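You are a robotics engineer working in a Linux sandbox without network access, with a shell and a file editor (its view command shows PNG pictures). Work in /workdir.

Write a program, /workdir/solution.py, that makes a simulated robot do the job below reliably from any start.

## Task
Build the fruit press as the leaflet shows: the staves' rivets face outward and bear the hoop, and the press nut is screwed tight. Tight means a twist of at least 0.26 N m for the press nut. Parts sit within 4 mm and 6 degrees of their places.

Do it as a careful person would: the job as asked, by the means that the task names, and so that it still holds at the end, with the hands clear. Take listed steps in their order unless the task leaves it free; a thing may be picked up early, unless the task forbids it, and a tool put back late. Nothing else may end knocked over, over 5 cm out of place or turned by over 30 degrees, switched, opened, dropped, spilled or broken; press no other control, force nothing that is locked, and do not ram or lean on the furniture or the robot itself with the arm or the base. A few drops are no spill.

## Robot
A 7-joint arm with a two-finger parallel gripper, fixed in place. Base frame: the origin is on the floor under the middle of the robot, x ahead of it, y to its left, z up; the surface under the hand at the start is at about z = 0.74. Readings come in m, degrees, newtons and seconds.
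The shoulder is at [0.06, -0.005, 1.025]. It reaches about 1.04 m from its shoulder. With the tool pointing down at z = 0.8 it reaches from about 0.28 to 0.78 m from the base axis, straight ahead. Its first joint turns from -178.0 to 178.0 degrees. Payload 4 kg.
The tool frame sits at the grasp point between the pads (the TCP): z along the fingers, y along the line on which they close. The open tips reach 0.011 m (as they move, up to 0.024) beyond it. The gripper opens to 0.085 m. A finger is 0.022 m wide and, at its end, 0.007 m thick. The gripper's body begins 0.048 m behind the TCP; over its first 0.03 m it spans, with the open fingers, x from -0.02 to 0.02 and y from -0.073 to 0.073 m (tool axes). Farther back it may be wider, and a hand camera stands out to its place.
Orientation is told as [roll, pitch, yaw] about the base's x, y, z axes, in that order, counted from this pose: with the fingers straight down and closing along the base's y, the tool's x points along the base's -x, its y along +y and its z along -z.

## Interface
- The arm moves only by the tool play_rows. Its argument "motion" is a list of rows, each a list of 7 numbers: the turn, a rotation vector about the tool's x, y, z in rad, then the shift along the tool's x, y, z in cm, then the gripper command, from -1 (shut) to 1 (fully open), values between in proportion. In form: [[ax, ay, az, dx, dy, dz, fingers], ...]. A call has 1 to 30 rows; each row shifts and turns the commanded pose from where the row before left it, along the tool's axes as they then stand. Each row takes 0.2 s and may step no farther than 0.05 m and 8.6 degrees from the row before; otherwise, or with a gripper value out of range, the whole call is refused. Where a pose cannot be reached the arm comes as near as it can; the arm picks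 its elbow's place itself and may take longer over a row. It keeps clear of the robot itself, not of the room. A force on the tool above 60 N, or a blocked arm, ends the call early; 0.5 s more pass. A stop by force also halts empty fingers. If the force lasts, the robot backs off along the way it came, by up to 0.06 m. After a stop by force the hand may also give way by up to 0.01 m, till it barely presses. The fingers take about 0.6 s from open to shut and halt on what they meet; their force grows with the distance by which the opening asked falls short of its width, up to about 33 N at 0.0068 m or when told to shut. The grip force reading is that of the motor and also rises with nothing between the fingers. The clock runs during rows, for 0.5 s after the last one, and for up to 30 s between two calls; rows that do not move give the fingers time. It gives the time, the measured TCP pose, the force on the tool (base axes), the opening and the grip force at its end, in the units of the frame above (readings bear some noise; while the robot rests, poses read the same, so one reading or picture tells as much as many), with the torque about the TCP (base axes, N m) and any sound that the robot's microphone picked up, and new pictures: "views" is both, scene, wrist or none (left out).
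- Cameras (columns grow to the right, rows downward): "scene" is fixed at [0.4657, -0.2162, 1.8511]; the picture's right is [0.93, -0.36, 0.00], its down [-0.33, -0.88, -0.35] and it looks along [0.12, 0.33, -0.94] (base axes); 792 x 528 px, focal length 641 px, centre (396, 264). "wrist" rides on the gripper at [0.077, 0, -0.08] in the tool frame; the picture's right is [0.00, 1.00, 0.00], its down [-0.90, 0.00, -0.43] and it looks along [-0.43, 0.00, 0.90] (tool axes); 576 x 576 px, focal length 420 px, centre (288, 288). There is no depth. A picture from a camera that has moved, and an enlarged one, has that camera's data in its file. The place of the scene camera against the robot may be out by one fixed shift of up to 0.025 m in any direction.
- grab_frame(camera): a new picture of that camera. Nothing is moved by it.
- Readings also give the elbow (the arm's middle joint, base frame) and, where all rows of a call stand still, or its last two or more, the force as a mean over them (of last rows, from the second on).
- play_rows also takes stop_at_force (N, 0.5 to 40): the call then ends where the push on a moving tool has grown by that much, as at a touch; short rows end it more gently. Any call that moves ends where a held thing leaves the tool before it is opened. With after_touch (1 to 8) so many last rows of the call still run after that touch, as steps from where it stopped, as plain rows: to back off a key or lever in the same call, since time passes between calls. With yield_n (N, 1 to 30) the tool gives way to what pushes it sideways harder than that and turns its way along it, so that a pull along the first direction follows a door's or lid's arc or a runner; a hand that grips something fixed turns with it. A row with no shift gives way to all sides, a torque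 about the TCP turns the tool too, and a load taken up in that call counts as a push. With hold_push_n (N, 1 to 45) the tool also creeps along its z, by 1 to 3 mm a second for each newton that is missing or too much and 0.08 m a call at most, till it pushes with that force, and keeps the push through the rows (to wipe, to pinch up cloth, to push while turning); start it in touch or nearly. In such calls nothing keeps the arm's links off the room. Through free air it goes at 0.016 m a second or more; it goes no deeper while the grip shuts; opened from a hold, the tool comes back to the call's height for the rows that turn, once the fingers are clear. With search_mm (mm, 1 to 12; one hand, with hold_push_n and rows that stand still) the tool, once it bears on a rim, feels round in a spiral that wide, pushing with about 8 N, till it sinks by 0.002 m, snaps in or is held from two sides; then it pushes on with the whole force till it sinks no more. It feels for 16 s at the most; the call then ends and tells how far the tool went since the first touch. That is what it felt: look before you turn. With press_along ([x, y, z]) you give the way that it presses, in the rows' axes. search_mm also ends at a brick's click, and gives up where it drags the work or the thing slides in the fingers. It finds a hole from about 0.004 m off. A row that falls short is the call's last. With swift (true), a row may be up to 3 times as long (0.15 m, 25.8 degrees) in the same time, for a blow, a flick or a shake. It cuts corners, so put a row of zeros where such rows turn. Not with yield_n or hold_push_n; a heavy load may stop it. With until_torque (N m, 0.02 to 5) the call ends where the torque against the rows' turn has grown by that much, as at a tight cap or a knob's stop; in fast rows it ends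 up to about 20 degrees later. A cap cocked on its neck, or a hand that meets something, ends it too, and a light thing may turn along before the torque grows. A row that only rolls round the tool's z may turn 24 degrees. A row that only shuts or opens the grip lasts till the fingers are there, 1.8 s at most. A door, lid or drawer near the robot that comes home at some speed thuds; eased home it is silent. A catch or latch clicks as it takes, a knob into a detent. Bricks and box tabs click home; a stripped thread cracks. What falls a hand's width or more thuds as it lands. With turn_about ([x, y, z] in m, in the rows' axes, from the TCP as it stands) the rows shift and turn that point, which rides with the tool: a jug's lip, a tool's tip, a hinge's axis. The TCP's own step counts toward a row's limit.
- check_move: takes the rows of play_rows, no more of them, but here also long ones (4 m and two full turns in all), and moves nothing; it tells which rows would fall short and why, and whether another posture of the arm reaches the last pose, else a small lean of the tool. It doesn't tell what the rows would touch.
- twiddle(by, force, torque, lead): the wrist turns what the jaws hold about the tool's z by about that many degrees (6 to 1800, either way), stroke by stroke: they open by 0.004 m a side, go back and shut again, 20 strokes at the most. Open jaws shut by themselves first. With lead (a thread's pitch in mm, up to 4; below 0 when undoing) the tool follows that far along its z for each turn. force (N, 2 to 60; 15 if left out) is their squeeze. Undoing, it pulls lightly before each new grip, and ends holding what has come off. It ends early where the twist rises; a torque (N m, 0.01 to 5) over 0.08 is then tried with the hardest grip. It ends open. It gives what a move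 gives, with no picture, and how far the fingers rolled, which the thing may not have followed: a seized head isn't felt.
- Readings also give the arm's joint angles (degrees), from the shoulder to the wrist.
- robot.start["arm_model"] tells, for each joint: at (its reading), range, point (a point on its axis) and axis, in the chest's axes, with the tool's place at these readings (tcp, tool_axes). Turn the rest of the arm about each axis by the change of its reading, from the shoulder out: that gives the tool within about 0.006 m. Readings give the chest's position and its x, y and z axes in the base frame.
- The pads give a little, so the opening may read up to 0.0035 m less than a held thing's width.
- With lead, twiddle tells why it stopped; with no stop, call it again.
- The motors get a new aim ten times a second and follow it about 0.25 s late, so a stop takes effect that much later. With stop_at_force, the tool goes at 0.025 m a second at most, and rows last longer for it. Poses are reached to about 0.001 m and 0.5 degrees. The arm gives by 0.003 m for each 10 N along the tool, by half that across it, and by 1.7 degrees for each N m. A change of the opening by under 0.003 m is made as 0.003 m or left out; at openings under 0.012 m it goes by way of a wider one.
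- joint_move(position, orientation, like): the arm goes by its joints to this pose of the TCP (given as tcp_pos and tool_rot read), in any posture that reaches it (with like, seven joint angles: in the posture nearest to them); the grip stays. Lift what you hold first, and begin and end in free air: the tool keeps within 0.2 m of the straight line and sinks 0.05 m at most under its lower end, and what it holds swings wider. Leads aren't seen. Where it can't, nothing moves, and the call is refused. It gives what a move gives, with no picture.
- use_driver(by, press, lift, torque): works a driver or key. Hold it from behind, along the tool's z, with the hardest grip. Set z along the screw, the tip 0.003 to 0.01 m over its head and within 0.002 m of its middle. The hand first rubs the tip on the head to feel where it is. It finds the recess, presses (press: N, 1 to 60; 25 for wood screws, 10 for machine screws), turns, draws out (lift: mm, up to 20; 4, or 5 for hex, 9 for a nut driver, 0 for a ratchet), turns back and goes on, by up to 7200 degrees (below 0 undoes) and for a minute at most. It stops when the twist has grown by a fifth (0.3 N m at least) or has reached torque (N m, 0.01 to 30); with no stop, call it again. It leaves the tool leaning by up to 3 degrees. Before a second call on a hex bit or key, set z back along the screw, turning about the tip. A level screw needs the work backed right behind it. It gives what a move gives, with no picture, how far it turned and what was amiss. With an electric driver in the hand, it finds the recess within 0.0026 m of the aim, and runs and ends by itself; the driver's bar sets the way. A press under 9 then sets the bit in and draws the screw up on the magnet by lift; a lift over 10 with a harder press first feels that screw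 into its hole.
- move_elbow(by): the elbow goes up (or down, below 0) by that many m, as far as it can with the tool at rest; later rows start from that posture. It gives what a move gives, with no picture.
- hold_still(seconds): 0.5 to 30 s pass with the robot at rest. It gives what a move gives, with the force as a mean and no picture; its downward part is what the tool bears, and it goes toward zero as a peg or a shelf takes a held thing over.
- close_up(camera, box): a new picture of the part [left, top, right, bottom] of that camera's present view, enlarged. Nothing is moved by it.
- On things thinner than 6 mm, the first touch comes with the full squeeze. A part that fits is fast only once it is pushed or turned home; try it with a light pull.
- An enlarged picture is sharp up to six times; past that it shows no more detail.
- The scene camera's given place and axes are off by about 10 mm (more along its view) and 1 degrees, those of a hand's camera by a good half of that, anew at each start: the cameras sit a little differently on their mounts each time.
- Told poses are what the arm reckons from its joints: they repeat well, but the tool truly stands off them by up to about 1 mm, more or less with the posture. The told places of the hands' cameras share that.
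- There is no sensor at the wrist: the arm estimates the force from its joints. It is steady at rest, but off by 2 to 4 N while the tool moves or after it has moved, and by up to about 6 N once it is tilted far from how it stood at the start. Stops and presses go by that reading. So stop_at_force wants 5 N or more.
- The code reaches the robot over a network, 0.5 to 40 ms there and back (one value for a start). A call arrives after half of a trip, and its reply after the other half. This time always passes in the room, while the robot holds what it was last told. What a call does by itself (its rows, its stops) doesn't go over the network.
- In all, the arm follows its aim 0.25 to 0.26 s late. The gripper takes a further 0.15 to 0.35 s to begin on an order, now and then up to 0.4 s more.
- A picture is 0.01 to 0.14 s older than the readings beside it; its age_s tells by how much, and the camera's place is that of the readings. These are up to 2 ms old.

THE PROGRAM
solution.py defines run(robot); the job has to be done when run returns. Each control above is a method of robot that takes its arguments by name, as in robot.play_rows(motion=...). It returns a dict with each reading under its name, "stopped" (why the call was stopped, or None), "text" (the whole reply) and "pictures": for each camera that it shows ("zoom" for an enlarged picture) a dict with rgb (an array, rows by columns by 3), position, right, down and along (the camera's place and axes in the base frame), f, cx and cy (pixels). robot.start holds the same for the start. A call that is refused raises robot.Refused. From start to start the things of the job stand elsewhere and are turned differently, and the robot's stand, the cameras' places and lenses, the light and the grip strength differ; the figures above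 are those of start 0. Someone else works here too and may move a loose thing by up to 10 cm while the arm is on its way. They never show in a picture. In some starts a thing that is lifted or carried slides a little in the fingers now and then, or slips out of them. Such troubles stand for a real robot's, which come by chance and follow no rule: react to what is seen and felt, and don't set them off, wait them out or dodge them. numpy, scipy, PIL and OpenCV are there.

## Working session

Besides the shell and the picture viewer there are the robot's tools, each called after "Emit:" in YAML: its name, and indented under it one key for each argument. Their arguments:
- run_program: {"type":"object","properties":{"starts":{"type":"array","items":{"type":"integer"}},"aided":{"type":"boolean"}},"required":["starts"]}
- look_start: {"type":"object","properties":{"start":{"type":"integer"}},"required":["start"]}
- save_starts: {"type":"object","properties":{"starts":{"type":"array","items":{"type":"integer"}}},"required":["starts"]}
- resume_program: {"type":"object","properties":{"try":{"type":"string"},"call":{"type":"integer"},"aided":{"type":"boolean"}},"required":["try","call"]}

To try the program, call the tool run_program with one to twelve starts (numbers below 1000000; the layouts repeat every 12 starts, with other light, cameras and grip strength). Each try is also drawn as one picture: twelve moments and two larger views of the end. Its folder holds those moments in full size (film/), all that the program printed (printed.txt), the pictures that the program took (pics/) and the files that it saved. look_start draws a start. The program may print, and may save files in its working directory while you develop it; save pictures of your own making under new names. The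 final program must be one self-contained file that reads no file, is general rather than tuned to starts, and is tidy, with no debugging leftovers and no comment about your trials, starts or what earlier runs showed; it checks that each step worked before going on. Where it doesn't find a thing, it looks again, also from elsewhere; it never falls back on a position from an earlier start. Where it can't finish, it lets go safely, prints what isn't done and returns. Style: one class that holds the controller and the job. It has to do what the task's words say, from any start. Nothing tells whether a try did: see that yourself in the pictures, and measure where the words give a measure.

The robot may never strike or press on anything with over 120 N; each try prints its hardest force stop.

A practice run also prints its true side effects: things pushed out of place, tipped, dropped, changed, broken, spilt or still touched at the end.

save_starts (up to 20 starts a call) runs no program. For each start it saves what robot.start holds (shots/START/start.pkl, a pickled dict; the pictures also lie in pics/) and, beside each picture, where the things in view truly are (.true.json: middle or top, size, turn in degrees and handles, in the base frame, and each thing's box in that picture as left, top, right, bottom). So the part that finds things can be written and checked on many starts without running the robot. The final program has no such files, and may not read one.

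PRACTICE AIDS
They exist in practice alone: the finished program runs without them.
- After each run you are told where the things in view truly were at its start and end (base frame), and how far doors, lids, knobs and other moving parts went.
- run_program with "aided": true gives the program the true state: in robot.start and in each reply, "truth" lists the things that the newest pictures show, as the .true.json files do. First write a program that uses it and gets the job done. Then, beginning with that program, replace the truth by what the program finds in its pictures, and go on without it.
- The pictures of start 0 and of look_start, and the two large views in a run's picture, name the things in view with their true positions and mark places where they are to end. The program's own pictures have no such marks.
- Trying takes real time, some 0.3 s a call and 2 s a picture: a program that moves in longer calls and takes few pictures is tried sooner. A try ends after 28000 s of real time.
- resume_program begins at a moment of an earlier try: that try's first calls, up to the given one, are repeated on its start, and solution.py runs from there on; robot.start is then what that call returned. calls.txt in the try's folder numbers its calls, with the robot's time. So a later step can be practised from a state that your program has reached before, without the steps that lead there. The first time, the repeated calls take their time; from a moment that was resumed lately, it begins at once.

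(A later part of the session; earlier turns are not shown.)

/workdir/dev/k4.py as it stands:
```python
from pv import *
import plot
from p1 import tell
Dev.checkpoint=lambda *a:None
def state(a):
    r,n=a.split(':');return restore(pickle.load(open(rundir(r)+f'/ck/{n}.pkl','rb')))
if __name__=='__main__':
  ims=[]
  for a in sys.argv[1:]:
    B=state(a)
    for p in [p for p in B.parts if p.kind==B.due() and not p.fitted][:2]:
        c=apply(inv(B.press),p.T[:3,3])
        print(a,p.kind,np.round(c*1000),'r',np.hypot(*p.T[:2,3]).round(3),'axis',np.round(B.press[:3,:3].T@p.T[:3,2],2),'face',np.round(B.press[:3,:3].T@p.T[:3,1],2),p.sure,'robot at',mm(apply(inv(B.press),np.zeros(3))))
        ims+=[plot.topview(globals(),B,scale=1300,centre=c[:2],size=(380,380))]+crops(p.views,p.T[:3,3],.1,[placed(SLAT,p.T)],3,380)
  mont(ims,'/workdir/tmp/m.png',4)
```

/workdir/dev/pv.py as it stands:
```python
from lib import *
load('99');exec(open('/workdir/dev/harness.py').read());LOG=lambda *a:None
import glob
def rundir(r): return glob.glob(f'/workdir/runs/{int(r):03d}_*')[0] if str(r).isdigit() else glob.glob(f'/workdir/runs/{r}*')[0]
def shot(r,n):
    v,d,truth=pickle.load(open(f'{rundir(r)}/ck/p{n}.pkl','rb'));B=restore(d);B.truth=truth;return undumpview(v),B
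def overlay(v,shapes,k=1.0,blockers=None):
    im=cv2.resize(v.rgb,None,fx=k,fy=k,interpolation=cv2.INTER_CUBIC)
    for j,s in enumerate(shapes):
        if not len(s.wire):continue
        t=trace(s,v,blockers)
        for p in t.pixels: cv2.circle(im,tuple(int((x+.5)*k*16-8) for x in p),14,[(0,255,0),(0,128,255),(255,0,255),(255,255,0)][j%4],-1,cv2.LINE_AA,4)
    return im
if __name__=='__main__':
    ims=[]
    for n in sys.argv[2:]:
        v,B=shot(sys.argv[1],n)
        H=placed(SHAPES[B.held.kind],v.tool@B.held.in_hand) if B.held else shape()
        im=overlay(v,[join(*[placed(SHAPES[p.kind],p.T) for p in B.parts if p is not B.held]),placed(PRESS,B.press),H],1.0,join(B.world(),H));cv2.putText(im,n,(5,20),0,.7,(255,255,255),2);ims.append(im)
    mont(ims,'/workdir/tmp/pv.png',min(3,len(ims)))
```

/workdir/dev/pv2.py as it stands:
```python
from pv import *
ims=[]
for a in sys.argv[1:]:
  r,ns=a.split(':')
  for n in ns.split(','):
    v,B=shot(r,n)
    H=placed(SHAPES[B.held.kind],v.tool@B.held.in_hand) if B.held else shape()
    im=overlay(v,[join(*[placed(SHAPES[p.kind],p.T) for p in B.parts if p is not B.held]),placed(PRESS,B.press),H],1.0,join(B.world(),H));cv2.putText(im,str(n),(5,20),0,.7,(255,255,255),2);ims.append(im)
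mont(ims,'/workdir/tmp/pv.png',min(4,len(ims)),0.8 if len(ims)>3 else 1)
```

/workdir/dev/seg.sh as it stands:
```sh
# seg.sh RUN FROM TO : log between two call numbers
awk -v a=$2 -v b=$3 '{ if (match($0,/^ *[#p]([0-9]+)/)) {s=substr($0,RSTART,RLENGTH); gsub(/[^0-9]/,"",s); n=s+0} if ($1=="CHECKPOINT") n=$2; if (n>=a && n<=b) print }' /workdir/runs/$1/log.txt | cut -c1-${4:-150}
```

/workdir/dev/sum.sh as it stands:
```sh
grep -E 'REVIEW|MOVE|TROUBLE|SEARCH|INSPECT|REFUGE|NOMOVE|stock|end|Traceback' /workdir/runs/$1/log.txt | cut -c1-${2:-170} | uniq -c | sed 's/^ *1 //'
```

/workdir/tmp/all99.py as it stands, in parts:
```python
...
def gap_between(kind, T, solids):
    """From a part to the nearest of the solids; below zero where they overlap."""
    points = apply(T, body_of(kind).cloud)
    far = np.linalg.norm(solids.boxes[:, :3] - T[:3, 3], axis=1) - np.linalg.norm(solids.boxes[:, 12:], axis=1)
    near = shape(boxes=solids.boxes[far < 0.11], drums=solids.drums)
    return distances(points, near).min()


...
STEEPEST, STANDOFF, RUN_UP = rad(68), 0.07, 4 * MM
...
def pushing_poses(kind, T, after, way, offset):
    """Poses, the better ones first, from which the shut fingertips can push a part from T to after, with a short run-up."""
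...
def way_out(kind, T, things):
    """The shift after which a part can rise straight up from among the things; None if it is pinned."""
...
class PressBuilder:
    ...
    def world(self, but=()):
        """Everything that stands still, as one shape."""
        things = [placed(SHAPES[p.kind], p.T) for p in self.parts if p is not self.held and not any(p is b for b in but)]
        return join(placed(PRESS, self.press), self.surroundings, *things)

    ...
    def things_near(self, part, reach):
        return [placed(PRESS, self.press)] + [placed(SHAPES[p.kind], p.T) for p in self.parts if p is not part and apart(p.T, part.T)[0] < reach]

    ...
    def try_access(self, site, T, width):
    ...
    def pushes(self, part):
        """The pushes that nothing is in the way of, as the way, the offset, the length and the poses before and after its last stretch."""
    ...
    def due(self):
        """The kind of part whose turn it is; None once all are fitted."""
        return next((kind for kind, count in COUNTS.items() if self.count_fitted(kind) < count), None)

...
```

View /workdir/tmp/m.png

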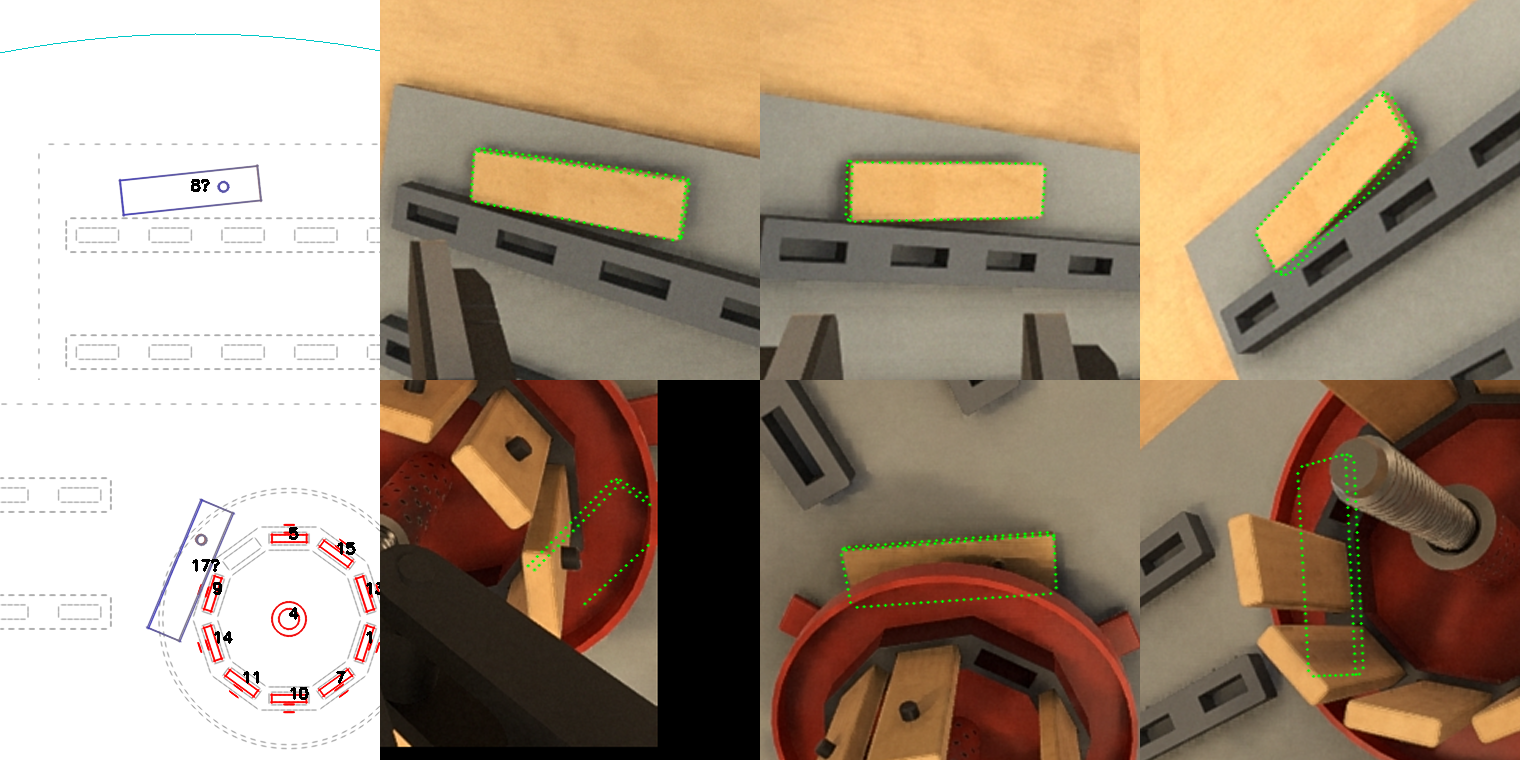

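```bash
cd /workdir/dev; cat > k5.py <<'EOF'
from k4 import *
B=state(sys.argv[1]);part=[p for p in B.parts if p.kind==B.due() and not p.fitted][0]
cloud=B.world([part]).cloud
print('gaps',[round(1000*gap_between('stave',part.T,s),1) for s in B.things_near(part,.35)],'wayout',way_out('stave',part.T,B.things_near(part,.22)),len(B.mishaps))
for way,offset,far,afters in B.pushes(part):
    site=B.site(part.kind,part.T,cloud,'push',lifts=[way*(far+RUN_UP)])
    res=[B.try_access(site,tool,0.0) for tool in pushing_poses(part.kind,part.T,afters[1],way,offset)]
    ok=[(round(r[1]*1000,1),round(r[2],1)) for r in res if r]
    print((way@B.press[:3,:3]).round(2),offset,round(far*1000),len(ok),sorted(ok)[::-1][:3])
EOF
python3 k5.py 023_start24:1171; cat ../src/40_arm.py; sed -n 1,141p ../src/25_things.py
```

```text
gaps [np.float64(0.1), np.float64(9000.0), np.float64(253.4), np.float64(9000.0), np.float64(272.2), np.float64(292.6), np.float64(276.6), np.float64(232.7)] wayout [0.0125     0.         0.02165064] 2
[ 0.99  0.11 -0.  ] 0 9 32 [(np.float64(-4.3), np.float64(0.0)), (np.float64(-4.3), np.float64(0.0)), (np.float64(-4.4), np.float64(0.0))]
[-0.11  0.99  0.  ] 0 9 54 [(np.float64(-6.6), np.float64(0.0)), (np.float64(-6.6), np.float64(0.0)), (np.float64(-6.7), np.float64(0.7))]
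[-0.99 -0.11  0.  ] 0 9 56 [(np.float64(16.7), np.float64(0.3)), (np.float64(16.7), np.float64(0.3)), (np.float64(16.7), np.float64(0.2))]
[-0.11  0.99  0.  ] -0.044 9 60 [(np.float64(-3.0), np.float64(0.0)), (np.float64(-3.0), np.float64(0.0)), (np.float64(-3.3), np.float64(0.6))]
[-0.11  0.99  0.  ] 0.044 9 22 [(np.float64(-10.1), np.float64(0.7)), (np.float64(-10.1), np.float64(0.0)), (np.float64(-10.1), np.float64(0.0))]
[ 0.11 -0.99 -0.  ] 0.044 9 52 [(np.float64(16.2), np.float64(0.2)), (np.float64(16.2), np.float64(0.0)), (np.float64(16.1), np.float64(0.2))]
[ 0.99  0.11 -0.  ] 0 18 32 [(np.float64(-4.4), np.float64(0.0)), (np.float64(-4.4), np.float64(0.0)), (np.float64(-4.5), np.float64(0.0))]
[-0.11  0.99  0.  ] 0 18 54 [(np.float64(-6.6), np.float64(0.0)), (np.float64(-6.6), np.float64(0.0)), (np.float64(-6.7), np.float64(0.7))]
[-0.11  0.99  0.  ] -0.044 18 60 [(np.float64(-3.0), np.float64(0.0)), (np.float64(-3.0), np.float64(0.0)), (np.float64(-3.3), np.float64(0.6))]
[-0.11  0.99  0.  ] 0.044 18 22 [(np.float64(-10.1), np.float64(0.7)), (np.float64(-10.1), np.float64(0.0)), (np.float64(-10.1), np.float64(0.0))]
[ 0.99  0.11 -0.  ] 0 32 32 [(np.float64(-4.4), np.float64(0.0)), (np.float64(-4.4), np.float64(0.0)), (np.float64(-4.5), np.float64(0.0))]
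[-0.11  0.99  0.  ] 0 32 54 [(np.float64(-6.6), np.float64(0.0)), (np.float64(-6.6), np.float64(0.0)), (np.float64(-6.7), np.float64(0.8))]
[-0.11  0.99  0.  ] -0.044 32 58 [(np.float64(-3.0), np.float64(0.0)), (np.float64(-3.0), np.float64(0.0)), (np.float64(-3.3), np.float64(0.6))]
[-0.11  0.99  0.  ] 0.044 32 22 [(np.float64(-10.1), np.float64(0.7)), (np.float64(-10.1), np.float64(0.0)), (np.float64(-10.1), np.float64(0.0))]
[ 0.99  0.11 -0.  ] 0 54 30 [(np.float64(-4.0), np.float64(0.0)), (np.float64(-4.0), np.float64(0.0)), (np.float64(-4.0), np.float64(0.0))]
[-0.11  0.99  0.  ] 0 54 0 []
[-0.11  0.99  0.  ] -0.044 54 52 [(np.float64(-3.0), np.float64(0.0)), (np.float64(-3.0), np.float64(0.0)), (np.float64(-3.3), np.float64(0.7))]
[-0.11  0.99  0.  ] 0.044 54 18 [(np.float64(-10.1), np.float64(0.8)), (np.float64(-10.1), np.float64(0.0)), (np.float64(-10.1), np.float64(0.0))]
[ 0.99  0.11 -0.  ] 0 80 30 [(np.float64(-4.3), np.float64(0.0)), (np.float64(-4.3), np.float64(0.0)), (np.float64(-4.4), np.float64(0.0))]
[-0.11  0.99  0.  ] 0 80 0 []
[ 0.99  0.11 -0.  ] 0 116 30 [(np.float64(-4.2), np.float64(0.0)), (np.float64(-4.2), np.float64(0.0)), (np.float64(-4.3), np.float64(0.0))]
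[-0.11  0.99  0.  ] 0 116 0 []
[ 0.99  0.11 -0.  ] 0 169 30 [(np.float64(-4.2), np.float64(0.0)), (np.float64(-4.2), np.float64(0.0)), (np.float64(-4.3), np.float64(0.0))]
[-0.11  0.99  0.  ] 0 169 0 []
[ 0.63  0.78 -0.  ] 0 9 30 [(np.float64(-8.6), np.float64(0.7)), (np.float64(-8.6), np.float64(0.0)), (np.float64(-8.6), np.float64(0.0))]
[-0.78  0.63  0.  ] 0 9 58 [(np.float64(-5.2), np.float64(0.6)), (np.float64(-5.2), np.float64(0.6)), (np.float64(-5.2), np.float64(0.6))]
[ 0.63  0.78 -0.  ] 0 18 29 [(np.float64(-8.6), np.float64(0.0)), (np.float64(-8.6), np.float64(0.0)), (np.float64(-8.6), np.float64(0.0))]
[-0.78  0.63  0.  ] 0 18 58 [(np.float64(-5.2), np.float64(0.7)), (np.float64(-5.2), np.float64(0.6)), (np.float64(-5.2), np.float64(0.6))]
[ 0.63  0.78 -0.  ] 0 32 29 [(np.float64(-8.6), np.float64(0.0)), (np.float64(-8.6), np.float64(0.0)), (np.float64(-8.6), np.float64(0.0))]
[-0.78  0.63  0.  ] 0 32 58 [(np.float64(-5.2), np.float64(0.7)), (np.float64(-5.2), np.float64(0.6)), (np.float64(-5.2), np.float64(0.6))]
[ 0.63  0.78 -0.  ] 0 54 29 [(np.float64(-8.3), np.float64(0.0)), (np.float64(-8.3), np.float64(0.0)), (np.float64(-8.3), np.float64(0.0))]
[-0.78  0.63  0.  ] 0 54 58 [(np.float64(-4.7), np.float64(0.8)), (np.float64(-4.7), np.float64(0.0)), (np.float64(-4.7), np.float64(0.0))]
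[ 0.63  0.78 -0.  ] 0 80 0 []
[-0.78  0.63  0.  ] 0 80 46 [(np.float64(-4.7), np.float64(0.0)), (np.float64(-4.7), np.float64(0.0)), (np.float64(-4.7), np.float64(0.0))]
[ 0.63  0.78 -0.  ] 0 116 0 []
[-0.78  0.63  0.  ] 0 116 0 []
[ 0.63  0.78 -0.  ] 0 169 0 []
[-0.78  0.63  0.  ] 0 169 0 []

# ---------------------------------------------------------------- the arm

DOWN = np.diag([-1.0, 1.0, -1.0])
LEAST_SPARE = rad(1.5)


def tool_pose(reading):
    return pose(reading['tcp_pos'], Rotation.from_euler('xyz', reading['tool_rot'], degrees=True).as_matrix() @ DOWN)


def arm_of(start):
    """The arm as shoulder, elbow and wrist, each a single point."""
    model = start['arm_model']
    points = np.array(model['point'] + [model['tcp']])
    lengths = [np.linalg.norm(points[j] - points[i]) for i, j in ((1, 3), (3, 5), (5, 7))]
    return Record(shoulder=np.r_[points[0, :2], points[1, 2]] + start['chest position'], lengths=lengths, limits=rad(model['range']))


def forward(arm, q):
    """Tool pose, elbow and wrist at the joint angles q."""
    T, joints = pose(arm.shoulder), []
    for (twist, bend), length in zip(((q[0], q[1]), (-q[2], q[3]), (-q[4], q[5])), arm.lengths):
        T = T @ turn(Z, twist) @ turn(Y, bend) @ shift(z=length)
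        joints.append(T[:3, 3])
    return T @ turn(Z, np.pi - q[6]), joints[0], joints[1]


def postures(arm, T, swivels):
    """Joint angles for a tool pose, one row for each swivel of the elbow away from straight up; None if too far."""
    upper, fore, hand = arm.lengths
    span = T[:3, 3] - hand * T[:3, 2] - arm.shoulder
    reach = np.linalg.norm(span)
    if not upper - fore < reach < upper + fore:
        return None
    axes = frame(arm.shoulder, span, Z)[:3, :3]
    out = (upper ** 2 - fore ** 2 + reach ** 2) / (2 * reach)
    side = np.sqrt(upper ** 2 - out ** 2)
    e1 = np.c_[side * np.cos(swivels), side * np.sin(swivels), np.full(len(swivels), out)] @ axes.T / upper
    e2 = (span - upper * e1) / fore
    hinge = unit(np.cross(e1, e2))

    def twist_bend_twist(M, free):
        first, bend = np.arctan2(M[:, 1, 2], M[:, 0, 2]), np.arccos(np.clip(M[:, 2, 2], -1, 1))
        last = np.arctan2(M[:, 2, 1], -M[:, 2, 0])
        flip = np.abs((first, last)[free]) > rad((125, 90)[free])
        wrapped = [(a + np.pi * flip + np.pi) % (2 * np.pi) - np.pi for a in (first, last)]
        return wrapped[0], np.where(flip, -bend, bend), wrapped[1]

    q1, q2, q3 = twist_bend_twist(np.stack([np.cross(hinge, e1), hinge, e1], 2), 1)
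    q5, q6, q7 = twist_bend_twist(np.stack([np.cross(hinge, e2), hinge, e2], 1) @ T[:3, :3] * (-1, -1, 1), 0)
    return np.c_[q1, q2, -q3, np.arccos(np.clip(dot(e1, e2), -1, 1)), -q5, q6, -q7]


def posture(arm, T, spare=rad(5)):
    """The most comfortable joint angles for a tool pose and their strain (0 is easy); (None, inf) if a joint has too little to spare."""
    swivels = rad([0, -12, 12, -24, 24])
    q = postures(arm, T, swivels)
    if q is None:
        return None, np.inf
    room = np.minimum(q - arm.limits[:, 0], arm.limits[:, 1] - q) - spare
    room[:, 3] = np.minimum(room[:, 3], q[:, 3] - rad(17) - spare)
    strain = np.maximum(1 - room / rad(22), 0).sum(1) + 2 * np.abs(swivels) + np.maximum(np.abs(q[:, 4]) - rad(60), 0)
    strain[(room < 0).any(1)] = np.inf
    best = np.argmin(strain)
    return (q[best], strain[best]) if np.isfinite(strain[best]) else (None, np.inf)


def between(A, B, step=0.045, angle=rad(8)):
    """Evenly spaced poses after A up to B."""
    twist = twist_between(A, B)
    count = int(max(1, np.ceil(np.linalg.norm(twist[3:]) / step), np.ceil(np.linalg.norm(twist[:3]) / angle)))
    return [nudged(A, twist * k / count) for k in range(1, count + 1)]


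def rows_for(start, poses, fingers):
    steps = [inv(a) @ b for a, b in zip([start] + poses, poses)]
    return [[*map(float, rotvec(s)), *map(float, 100 * s[:3, 3]), float(fingers)] for s in steps]


def twist_between(A, B):
    return np.r_[rotvec(B[:3, :3] @ A[:3, :3].T), B[:3, 3] - A[:3, 3]]


def stride(A, B, step):
    """The move from A to B as a share of what one row may do, if no point of the hand is to go much beyond step."""
    distance, angle = apart(A, B)
    return max(distance / step, angle / min(rad(8), step / 0.12))


def effort(q1, q2):
    return (np.abs(q1 - q2) * (1.6, 1.6, 0.3, 1, 0.7, 1, 1)).max()


# ---------------------------------------------------------------- the press, its parts and the hand
# The press's frame: origin in the middle of the socket ring's top, x along the board toward the washer's stand,
# y away from the spout. Every part's frame has its origin in the middle and z up as the part is fitted.

TABLE, BOARD, RACK_TOP = -69 * MM, -58 * MM, -42 * MM
BOARD_HALF = np.array([430, 165]) * MM
TABLE_FRONT, SOCKET_RADIUS = -209 * MM, 61.5 * MM
RACK_SLOTS = [(-273 + 56 * k, y) for y in (5, 95) for k in range(-2, 3)]
RIVET = np.array([0, 7.5, 25]) * MM
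NUT_BAR = 5 * MM


def decagon(apothem):
    return [bearing(np.pi / 5 * k)[:2] * apothem / np.cos(np.pi / 10) for k in range(10)]


RING = join(border(decagon(70.4), 0), border(decagon(52.6), 0, -1), ring_of(border(rectangle(0, 61.5, 30.8, 9.8), 0, -1), 10),
            rim(100, -6, step=8), rim(97, -6, out=-1, step=8), only(cylinder(7, -22, 154), 'rods', 'drums', 'cloud'))
RACKS = join(*[cuboid((-410, -136), (y - 14, y + 14), (-58, -42), 1, 8) for y in (5, 95)],
             *[border(rectangle(x, y, 32.5, 11), -42, -1) for x, y in RACK_SLOTS])
BOARD_EDGE = border(rectangle(0, 0, 860, 330), -58, step=12)
PRESS = join(RING, RACKS, BOARD_EDGE, cylinder(6.5, -58, -40, at=(-360, -95)), cuboid((368, 388), (-95, -55), (-58, -50), 1),
             shape(cloud=join(border(rectangle(0, 0, 860, 330), -58, step=4), edge((-700, -209, -69), (700, -209, -69), Z, -Y)).wire[:, :3]),
             ring_of(only(cuboid((-17, 17), (52.6, 70.4), (-22, 0)), 'cloud'), 10), wall(97, 100, -23, -6, 32),
             only(cylinder(94, -30, -22), 'drums', 'cloud'), only(cuboid((-5, 5), (-131, -98), (-32, -13)), 'boxes', 'cloud'),
             ring_of(only(join(cuboid((-12, 12), (92, 114), (-58, -50), 1), cuboid((-12, 12), (70, 92), (-58, -30), 1)), 'boxes', 'cloud'), 3),
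             block_of((-430, 430), (-165, 165), (-69, -58)), block_of((-800, 800), (-209, 500), (-100, -69)))

SLAT = cuboid((-15, 15), (-4.5, 4.5), (-55, 55), 1.7, 4)
RIVET_HEAD = placed(cylinder(3.5, 4.5, 10.5, 2), shift(z=RIVET[2]) @ turn(X, -np.pi / 2))
NUT_ARM = join(only(placed(cylinder(5, 16, 46), shift(z=NUT_BAR) @ turn(Y, np.pi / 2)), 'rods', 'drums', 'cloud'),
               only(cylinder(8, -3, 13, at=(54, 0)), 'cloud'), shape(balls=np.array([54, 0, 5, 8.8]) * MM))
# What shows how a round part is turned.
MARKS = {'hoop': ring_of(cuboid((71, 98), (-6, 6), (-9, 9), 1.7, 4), 2), 'press nut': ring_of(NUT_ARM, 2),
         'plate': join(*[cylinder(3, -4, 3, 2, (x, y)) for x in (-15, 15) for y in (-32, 32)])}
SHAPES = {
    'drain tube': join(cylinder(13, -42.5, 42.5, 3), bore(7.7, -42.5, 42.5)),
    'stave': join(SLAT, RIVET_HEAD),
    'hoop': join(only(cylinder(72, -9, 9, 7), 'wire', 'rods'), bore(68.8, -9, 9, 7), wall(68.8, 72, -9, 9, 24), MARKS['hoop']),
    'plate': join(cylinder(54, -16, -4), cylinder(16, -4, 16, 3), bore(7.5, -16, 16), MARKS['plate']),
    'block': join(cuboid((-27, 27), (-11, 11), (-18, 18), 0.9, 4), *[rim(3.6, up * 18, up, 0, 1.5, (x, 0)) for x in (-15, 15) for up in (-1, 1)]),
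    'thrust disc': join(cylinder(29, -6, 6, 4), bore(7.4, -6, 6)),
    'washer': join(cylinder(18, -1.5, 1.5, 3), bore(7.6, -1.5, 1.5)),
    'press nut': join(cylinder(16, -15, 15, 3), bore(7.5, -15, 15), MARKS['press nut']),
}
COUNTS = {'drain tube': 1, 'stave': 10, 'hoop': 1, 'plate': 1, 'block': 2, 'thrust disc': 1, 'washer': 1, 'press nut': 1}
FINISHES = {'drain tube': 'dotted', 'stave': 'pale wood', 'hoop': 'red', 'plate': 'pale wood', 'block': 'brown wood',
            'thrust disc': 'iron', 'washer': 'brass', 'press nut': 'red'}


def circle(radius, z):
    return [radius * bearing(a) + z * Z for a in rad([0, 90, 180, 270, 45, 135, 225, 315])]


# Points that lie well inside a part's outline from wherever it is seen.
CORES = {kind: np.array(points) * MM for kind, points in {
    'drain tube': [(0, 0, z) for z in (-28, -14, 0, 14, 28)], 'stave': [(x, 0, z) for x in (-9, 9) for z in (-47, -16, 8, 47)],
    'hoop': circle(70.4, 3), 'plate': circle(44, -6), 'block': [(x, 0, z) for x in (-22, 0, 22) for z in (-9, 9)],
    'thrust disc': circle(19, 3), 'washer': circle(13, 1), 'press nut': circle(10, -3)}.items()}

FULL_OPENING = 85.2 * MM


def fingertip(opening):
    """How far the fingertips reach beyond the TCP."""
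    return np.sqrt((56.7 * MM) ** 2 - (opening / 2 - 5.5 * MM) ** 2) - 32 * MM


@functools.cache
def hand_shape(opening_mm):
    """The gripper with its cameras and the wrist, in the tool's frame."""
    pad, tip = opening_mm / 2, fingertip(opening_mm * MM) / MM
    crank = rad(38 - 0.48 * opening_mm)

    def link(a, b, half_width):
        a, b = np.array([0, *a]), np.array([0, *b])
        half = np.linalg.norm(b - a) / 2 + 4
        return placed(block_of((-half_width, half_width), (-6, 6), (-half, half)), frame((a + b) / 2 * MM, b - a, X))

    finger = join(block_of((-11, 11), (pad, pad + 7), (tip - 38, tip)), block_of((-7.5, 7.5), (pad + 7, pad + 13.5), (tip - 38, tip - 6)),
                  link((pad + 8, tip - 44), (pad + 27, tip - 49), 14), link((pad + 6, tip - 54), (13, -80), 19.5),
                  link((pad + 27, tip - 50), (30.6 + 32 * np.cos(crank), -85 + 32 * np.sin(crank)), 14))
    return join(ring_of(finger, 2), block_of((-20, 20), (-26, 26), (-70, -48)), block_of((-20, 20), (-44, 44), (-100, -64)),
                block_of((-14, 14), (-66, 66), (-96, -72)), block_of((-57, -32), (-15, 15), (-122, -80)),
                block_of((62, 98), (-15, 15), (-120, -82)), block_of((30, 75), (-8, 8), (-135, -100)),
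                block_of((25, 76), (-46, 46), (-172, -134)),
                shape(drums=[np.r_[0, 0, -0.148, Z, 0.050, 0.039], np.r_[0, 0, -0.275, Z, 0.077, 0.050]]))


def hand_at(opening):
    return hand_shape(int(round(min(opening, FULL_OPENING) / MM)))


def hand_in_view(opening):
    """The fingers and the palm, which the wrist camera sees."""
    return shape(boxes=hand_at(opening).boxes[:13])


def distances(points, solids):
    """From each point to the nearest of the solids; below zero inside one."""
    best = np.full(len(points), 9.0)
    if len(solids.boxes):
        axes = solids.boxes[:, 3:12].reshape(-1, 3, 3)
        over = np.abs(axes @ points.T - axes @ solids.boxes[:, :3, None]) - solids.boxes[:, 12:, None]
        best = (np.sqrt((np.maximum(over, 0) ** 2).sum(1)) + np.minimum(over.max(1), 0)).min(0)
    for drum in solids.drums:
        d = points - drum[:3]
        along = d @ drum[3:6]
        a, b = np.abs(along) - drum[6], np.sqrt(np.maximum(dot(d, d) - along ** 2, 0)) - drum[7]
        best = np.minimum(best, np.hypot(np.maximum(a, 0), np.maximum(b, 0)) + np.minimum(np.maximum(a, b), 0))
    return best


def corners(solids):
    """Points that span the solids."""
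    signs = np.array(list(itertools.product((-1, 1), repeat=3)))
    points = [box[:3] + (signs * box[12:]) @ box[3:12].reshape(3, 3) for box in solids.boxes]
    for drum in solids.drums:
        ring = [np.r_[bearing(a)[:2] * drum[7], z * drum[6]] for a in np.arange(12) * np.pi / 6 for z in (-1, 1)]
        points.append(apply(frame(drum[:3], drum[3:6], (0.8, 0.5, 0.3)), ring))
    return np.concatenate(points)


def ground(press, points):
    """Height of the board or the table under each point."""
    local = apply(inv(press), points)
    return press[2, 3] + np.where((np.abs(local[..., :2]) < BOARD_HALF).all(-1), BOARD, TABLE)


def clearance(solids, T, cloud, press, horizon=0.05):
    """How near the solids, set at the pose T, come to the cloud or the ground, up to the horizon."""
    if not hasattr(solids, 'span'):
        solids.span = corners(solids)
    span = apply(T, solids.span)
    gap = min(horizon, (span[:, 2] - ground(press, span)).min())
    near = cloud[((cloud > span.min(0) - horizon) & (cloud < span.max(0) + horizon)).all(1)]
    near = apply(inv(T), near)
    near = near[((near > solids.span.min(0) - horizon) & (near < solids.span.max(0) + horizon)).all(1)]
    return min(gap, distances(near, solids).min()) if len(near) else gap
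```

```bash
cd /workdir; sh dev/sum.sh 023_start30 150 | grep -n -B4 -A34 -m1 'does not go in'; sh dev/seg.sh 023_start35 787 800
```

```text
19-MOVE stave>flat firm c1.7 w30 g7 l8/11 sure False to [-260.0, -80.0, -46.1] from [33.3, 138.7, -50.1]
20-MOVE stave>rack firm c2.6 w30 g7 l26/60 sure False to [-329.0, 95.0, -3.0] from [-260.4, -79.8, -49.2]
21-INSPECT [ 0. -5. -5.  0.] [-330.0, 95.2, -3.0]
22-MOVE stave>press firm c1.5 w9 g7 l15/15 sure True to [36.1, -49.8, 33.0] from [-329.3, 95.6, -3.1]
23:TROUBLE 515 RuntimeError('the stave does not go in')
24-REFUGE rack [-161.0, 5.0, -3.0]
25-TROUBLE 528 RuntimeError('the stave does not go in')
26-REFUGE rack [-329.0, 5.0, -3.0]
27-TROUBLE 541 RuntimeError('the stave does not go in')
28-REFUGE rack [-273.0, 5.0, -3.0]
29-TROUBLE 554 RuntimeError('the stave does not go in')
30-REFUGE rack [-217.0, 5.0, -3.0]
31-TROUBLE 566 RuntimeError('the stave does not go in')
32-REFUGE rack [-217.0, 95.0, -3.0]
33-TROUBLE 579 RuntimeError('the stave does not go in')
34-REFUGE rack [-161.0, 95.0, -3.0]
35-TROUBLE 591 RuntimeError('the stave does not go in')
36-REFUGE rack [-217.0, 95.0, -3.0]
37-TROUBLE 603 RuntimeError('the stave does not go in')
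38-REFUGE rack [-329.0, 5.0, -3.0]
39-TROUBLE 616 RuntimeError('the stave does not go in')
40-REFUGE rack [-273.0, 5.0, -3.0]
41-TROUBLE 628 RuntimeError('the stave does not go in')
42-REFUGE rack [-161.0, 95.0, -3.0]
43-TROUBLE 640 RuntimeError('the stave does not go in')
44-REFUGE rack [-217.0, 5.0, -3.0]
45-TROUBLE 653 RuntimeError('the stave does not go in')
46-REFUGE rack [-385.0, 5.0, -3.0]
47-MOVE stave>press firm c1.5 w9 g7 l15/15 sure True to [58.5, 19.0, 33.0] from [-384.7, 5.3, -3.0]
48-MOVE stave>flat firm c2.3 w30 g7 l20/19 sure False to [-260.0, -80.0, -46.1] from [-509.2, 120.3, -60.7]
49-MOVE stave>rack firm c2.7 w30 g7 l25/60 sure False to [-273.0, 95.0, -3.0] from [-259.9, -80.0, -49.2]
50-INSPECT [ 0. -5. -5.  0.] [-273.7, 95.1, -3.0]
51-MOVE stave>press firm c1.6 w9 g7 l15/15 sure True to [-0.0, 61.5, 33.0] from [-273.1, 94.6, -3.0]
52-MOVE stave>flat firm c2.4 w30 g7 l4/0 sure True to [-520.0, -80.0, -61.5] from [-541.5, -110.8, -64.8]
53-MOVE stave>rack firm c3.6 w30 g7 l30/60 sure True to [-273.0, 95.0, -3.0] from [-520.9, -80.2, -64.5]
54-MOVE stave>press firm c1.6 w9 g7 l15/15 sure True to [36.1, -49.8, 33.0] from [-273.4, 95.2, -3.0]
55-MOVE push [-83.7, 3.7, 0.0] l0 from [-321.9, 43.7, -48.8]
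56-SEARCH stave 0 [-396.8, 47.0, -49.1]
57-  stock s873 6 views; new [('stave', 0.7, [-400, 47, -50], 0, 0)] lacking {}
CHECKPOINT 787  clock 1143.3 real 1393 cpu 155 rss 550 {'play': 913, 'hold': 106, 'grab': 85, 'clos': 4}
NOMOVE ['stave'] 22
CHECKPOINT 787  clock 1143.3 real 1398 cpu 159 rss 550 {'play': 913, 'hold': 106, 'grab': 85, 'clos': 4}
MOVE push [11.4, 34.7, -0.0] l40 from [-91.3, 1.0, -48.3]
   #788 r11  t1176.2 F[-0.2, 1.3, 2.1] Mz-0.09 w0.0 z0.8381  
  p790 confirm stave credit 0.63 [-0.0, 0.0, 0.1] [-0.1, 0.1, 0.0] [ 0.  -3.5  0.   0. ]
   #791 r2  t1178.2 F[1.1, 0.2, 2.3] Mz-0.14 w0.0 z0.8071  
   #792 r5 stop_a=8 t1179.8 F[0.5, 1.4, 3.3] Mz0.1 w0.0 z0.7905  
   #793 r4 stop_a=6 t1181.1 F[2.3, 1.3, 3.4] Mz-0.28 w0.0 z0.7851  
   #794 r13 stop_a=11 t1184.2 F[0.3, -0.6, 2.8] Mz0.15 w0.0 z0.7855  
   #795 r3  t1185.4 F[3.7, -0.2, 0.8] Mz-0.15 w0.0 z0.785  
   #796 r3  t1186.5 F[2.2, 0.5, 0.5] Mz-0.36 w0.0 z0.8007  
   #797 r2  t1187.4 F[1.8, 0.0, 1.8] Mz-0.17 w0.0 z0.8394  
CHECKPOINT 797  clock 1187.4 real 1427 cpu 159 rss 550 {'play': 940, 'hold': 107, 'grab': 86, 'clos': 4}
SEARCH stave 0 [-82.0, 29.5, -49.1]
   #798 r11  t1191.7 F[2.3, -2.1, 2.9] Mz0.34 w0.0 z0.8625  
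```

```bash
cd /workdir; sh dev/seg.sh 023_start30 490 541; cd dev; python3 pv2.py 023_start30:$(sh seg.sh 023_start30 490 541 | grep -oE 'p[0-9]+ (hold|confirm)' | tr -dc '0-9\n' | head -8 | paste -sd,)
```

```text
  p490 confirm stave credit 0.72 [0.0, -0.0, 0.1] [0.2, -0.4, -0.0] [ 1.4 -5.  -5.   0. ]
   #491 r4  t668.9 F[-0.6, 0.4, -0.8] Mz0.12 w38.9 z0.9068  
  p493 confirm stave credit 0.63 [0.1, 0.1, 0.7] [-0.4, -0.4, -0.1] [ 2.7 -5.  -5.   0. ]
CHECKPOINT 493  clock 669.9 real 766 cpu 85 rss 573 {'play': 515, 'hold': 66, 'grab': 57, 'clos': 4}
MOVE stave>press firm c1.5 w9 g7 l15/15 sure True to [36.1, -49.8, 33.0] from [-329.3, 95.6, -3.1]
   #494 r11  t673.2 F[-0.2, -0.4, -1.0] Mz0.03 w22.7 z0.9392  
  p496 confirm stave credit 0.54 [-0.1, 0.0, -0.6] [0.1, 0.3, -0.0] [ 2.7 -5.  -5.   0. ]
   #497 r2  t675.2 F[-0.7, -0.2, -0.1] Mz0.06 w22.7 z0.9009  
   #498 r5 stop_a=8 t676.7 F[-1.1, -0.4, 0.9] Mz0.3 w22.7 z0.88  
   #499 r5 stop_a=6 t678.2 F[-0.3, 0.2, 0.4] Mz0.37 w22.7 z0.8723  
   #500 r1  t679.5 F[-0.3, 0.8, 0.8] Mz0.19 w8.9 z0.8728  
   #501 r4 stop_a=20 t680.8 F[0.2, 0.2, -0.6] Mz-0.03 w8.9 z0.8847  
   #502 r3  t681.9 F[-1.3, 1.0, -2.5] Mz-0.02 w8.9 z0.9175  
   #503 r23  t687.2 F[0.0, -0.2, 0.0] Mz0.2 w8.9 z1.0432  
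  p505 hold credit 0.81 [0.0, -0.7, 0.0] [-0.9, -0.0, -0.4]
   #506 r7  t690.1 F[-0.8, 0.1, -0.1] Mz0.23 w8.9 z0.9514  
  bring 44.0 -> [0.1, -0.0, -0.0] [-0.2, 0.5, 43.2]
   #507 r3 stop_a=8 t691.2 F[-0.9, 0.9, 0.1] Mz0.27 w8.9 z0.9378  
  bring 29.0 -> [0.1, -0.0, -0.0] [0.0, 0.3, 29.6]
  p509 hold credit 0.81 [0.0, -0.0, 0.0] [0.1, -0.0, -0.2]
  p509 sight [-0.0, -0.1, -0.0]
   #510 r2 stop_a=6 t693.2 F[-1.1, 1.0, 0.1] Mz0.27 w8.9 z0.9343  
  bring 26.5 -> [0.1, -0.1, -0.0] [-0.1, -0.6, 26.3]
   #511 r2 stop_a=6 t694.1 F[-1.4, 0.6, 0.6] Mz0.28 w8.9 z0.9318  
  bring 24.0 -> [-0.4, 0.2, 0.5] [0.2, 0.1, 23.9]
   #512 r11 stop_a=6 t696.8 F[-0.6, 0.7, 0.7] Mz0.17 w8.9 z0.9205  
  bring 13.0 -> [0.1, -0.2, -0.0] [0.4, -0.1, 12.5]
   #513 r2 stop_a=10 t697.7 F[-0.6, 0.3, 0.9] Mz0.1 w8.9 z0.913  
  bring 4.0 -> [0.1, 0.2, -0.0] [-0.3, -0.2, 5.0]
   #514 r13 stop_a=7 t699.3 F[-0.4, -0.1, 0.7] Mz0.07 w8.9 z0.913 stopped in row 5: the force on the tool changed by as much as was aske 
  bring -7.0 -> [0.2, 0.2, -0.0] [-0.3, -0.1, 5.0]
   #515 r17  t703.2 F[-0.7, 0.6, -0.9] Mz-0.01 w8.9 z1.0439  
  bring 0.0 -> [0.1, -0.3, -0.1] [0.4, 0.3, 1.2]
TROUBLE 515 RuntimeError('the stave does not go in')
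CHECKPOINT 515  clock 703.2 real 808 cpu 86 rss 573 {'play': 552, 'hold': 68, 'grab': 58, 'clos': 4}
REFUGE rack [-161.0, 5.0, -3.0]
   #516 r13  t708.5 F[-0.4, 0.2, 1.4] Mz0.29 w8.9 z0.917  
  p518 hold credit 0.82 [0.2, 0.2, 0.0] [-0.1, -0.2, 0.0]
   #519 r1  t710.3 F[-0.3, 0.8, 0.5] Mz0.18 w8.9 z0.9098  
  bring 38.0 -> [0.2, 0.1, -0.2] [-0.2, 0.5, 37.7]
   #520 r3 stop_a=8 t711.4 F[-1.3, 0.5, 0.1] Mz0.24 w8.9 z0.8955  
  bring 23.0 -> [0.1, 0.1, -0.2] [-0.1, 0.2, 23.4]
  p522 hold credit 0.81 [0.0, 0.0, 0.0] [0.0, -0.0, 0.1]
  p522 sight [0.2, 0.2, 0.0]
   #523 r2 stop_a=6 t713.3 F[-1.4, 1.2, 0.6] Mz0.28 w8.9 z0.8928  
  bring 20.5 -> [0.1, -0.0, 0.3] [0.2, -0.2, 20.6]
   #524 r2 stop_a=6 t714.2 F[-0.4, 0.7, -0.3] Mz0.16 w8.9 z0.8899  
  bring 18.0 -> [-0.2, -0.4, -0.3] [0.1, -0.1, 17.7]
   #525 r11 stop_a=6 t716.9 F[-0.6, 0.8, -0.1] Mz0.19 w8.9 z0.8792  
  bring 7.0 -> [-0.0, 0.1, 0.3] [-0.2, 1.1, 7.0]
   #526 r1 stop_a=10 t717.6 F[-1.0, 1.9, 2.1] Mz0.29 w8.9 z0.8767  
  bring 4.0 -> [0.3, 0.1, 0.2] [0.4, -0.1, 4.5]
   #527 r12 stop_a=7 t719.5 F[-0.7, 0.4, 0.6] Mz0.28 w8.9 z0.8767 stopped in row 7: the force on the tool changed by as much as was aske 
  bring -7.0 -> [0.1, 0.1, -0.3] [0.5, -0.6, 4.5]
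   #528 r6  t721.2 F[0.5, 1.3, -1.2] Mz-0.07 w8.9 z0.9176  
  bring 0.0 -> [0.1, -0.0, 0.2] [-0.8, 0.7, 0.4]
TROUBLE 528 RuntimeError('the stave does not go in')
CHECKPOINT 528  clock 721.2 real 835 cpu 88 rss 573 {'play': 574, 'hold': 70, 'grab': 59, 'clos': 4}
REFUGE rack [-329.0, 5.0, -3.0]
   #529 r6  t724.4 F[0.1, 1.1, 0.3] Mz0.18 w8.9 z0.9165  
  p531 hold credit 0.88 [-0.2, 0.2, -0.0] [-0.0, 0.3, -0.4]
   #532 r1  t726.2 F[0.4, 1.3, 0.5] Mz0.28 w8.9 z0.9098  
  bring 38.0 -> [-0.4, -0.0, 0.1] [-0.6, -0.5, 38.1]
   #533 r4 stop_a=8 t727.5 F[0.7, 0.8, 0.2] Mz0.34 w8.9 z0.8951  
  bring 23.0 -> [0.1, -0.2, 0.1] [1.0, 0.2, 23.3]
  p535 hold credit 0.89 [-0.0, -0.0, -0.0] [0.1, 0.0, -0.1]
  p535 sight [0.0, 0.5, 0.0]
   #536 r2 stop_a=6 t729.5 F[1.0, 0.1, 0.6] Mz0.31 w8.9 z0.8924  
  bring 20.5 -> [0.2, -0.2, 0.1] [-0.2, 0.0, 20.7]
   #537 r2 stop_a=6 t730.4 F[0.1, -0.3, 0.7] Mz0.28 w8.9 z0.8892  
  bring 18.0 -> [0.0, 0.5, 0.1] [-0.4, 0.0, 17.5]
   #538 r11 stop_a=6 t733.1 F[-1.2, -0.2, 0.8] Mz0.3 w8.9 z0.8795  
  bring 7.0 -> [-0.2, 0.1, -0.4] [0.1, -0.1, 7.8]
   #539 r1 stop_a=10 t733.8 F[-1.8, -0.2, 2.7] Mz0.31 w8.9 z0.8768  
  bring 4.0 -> [0.2, -0.1, 0.1] [0.1, 0.3, 5.1]
   #540 r13 stop_a=7 t735.5 F[-1.5, -0.9, 1.2] Mz0.3 w8.9 z0.8768 stopped in row 6: the force on the tool changed by as much as was aske 
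  bring -7.0 -> [0.1, -0.2, 0.1] [0.6, -0.0, 5.1]
   #541 r5  t737.0 F[-0.9, 0.6, -0.5] Mz0.04 w8.9 z0.9173  
  bring 0.0 -> [-0.2, -0.1, 0.1] [-0.1, -0.3, 0.6]
TROUBLE 541 RuntimeError('the stave does not go in')
CHECKPOINT 541  clock 737.0 real 857 cpu 90 rss 573 {'play': 591, 'hold': 72, 'grab': 61, 'clos': 4}
REFUGE rack [-273.0, 5.0, -3.0]
```

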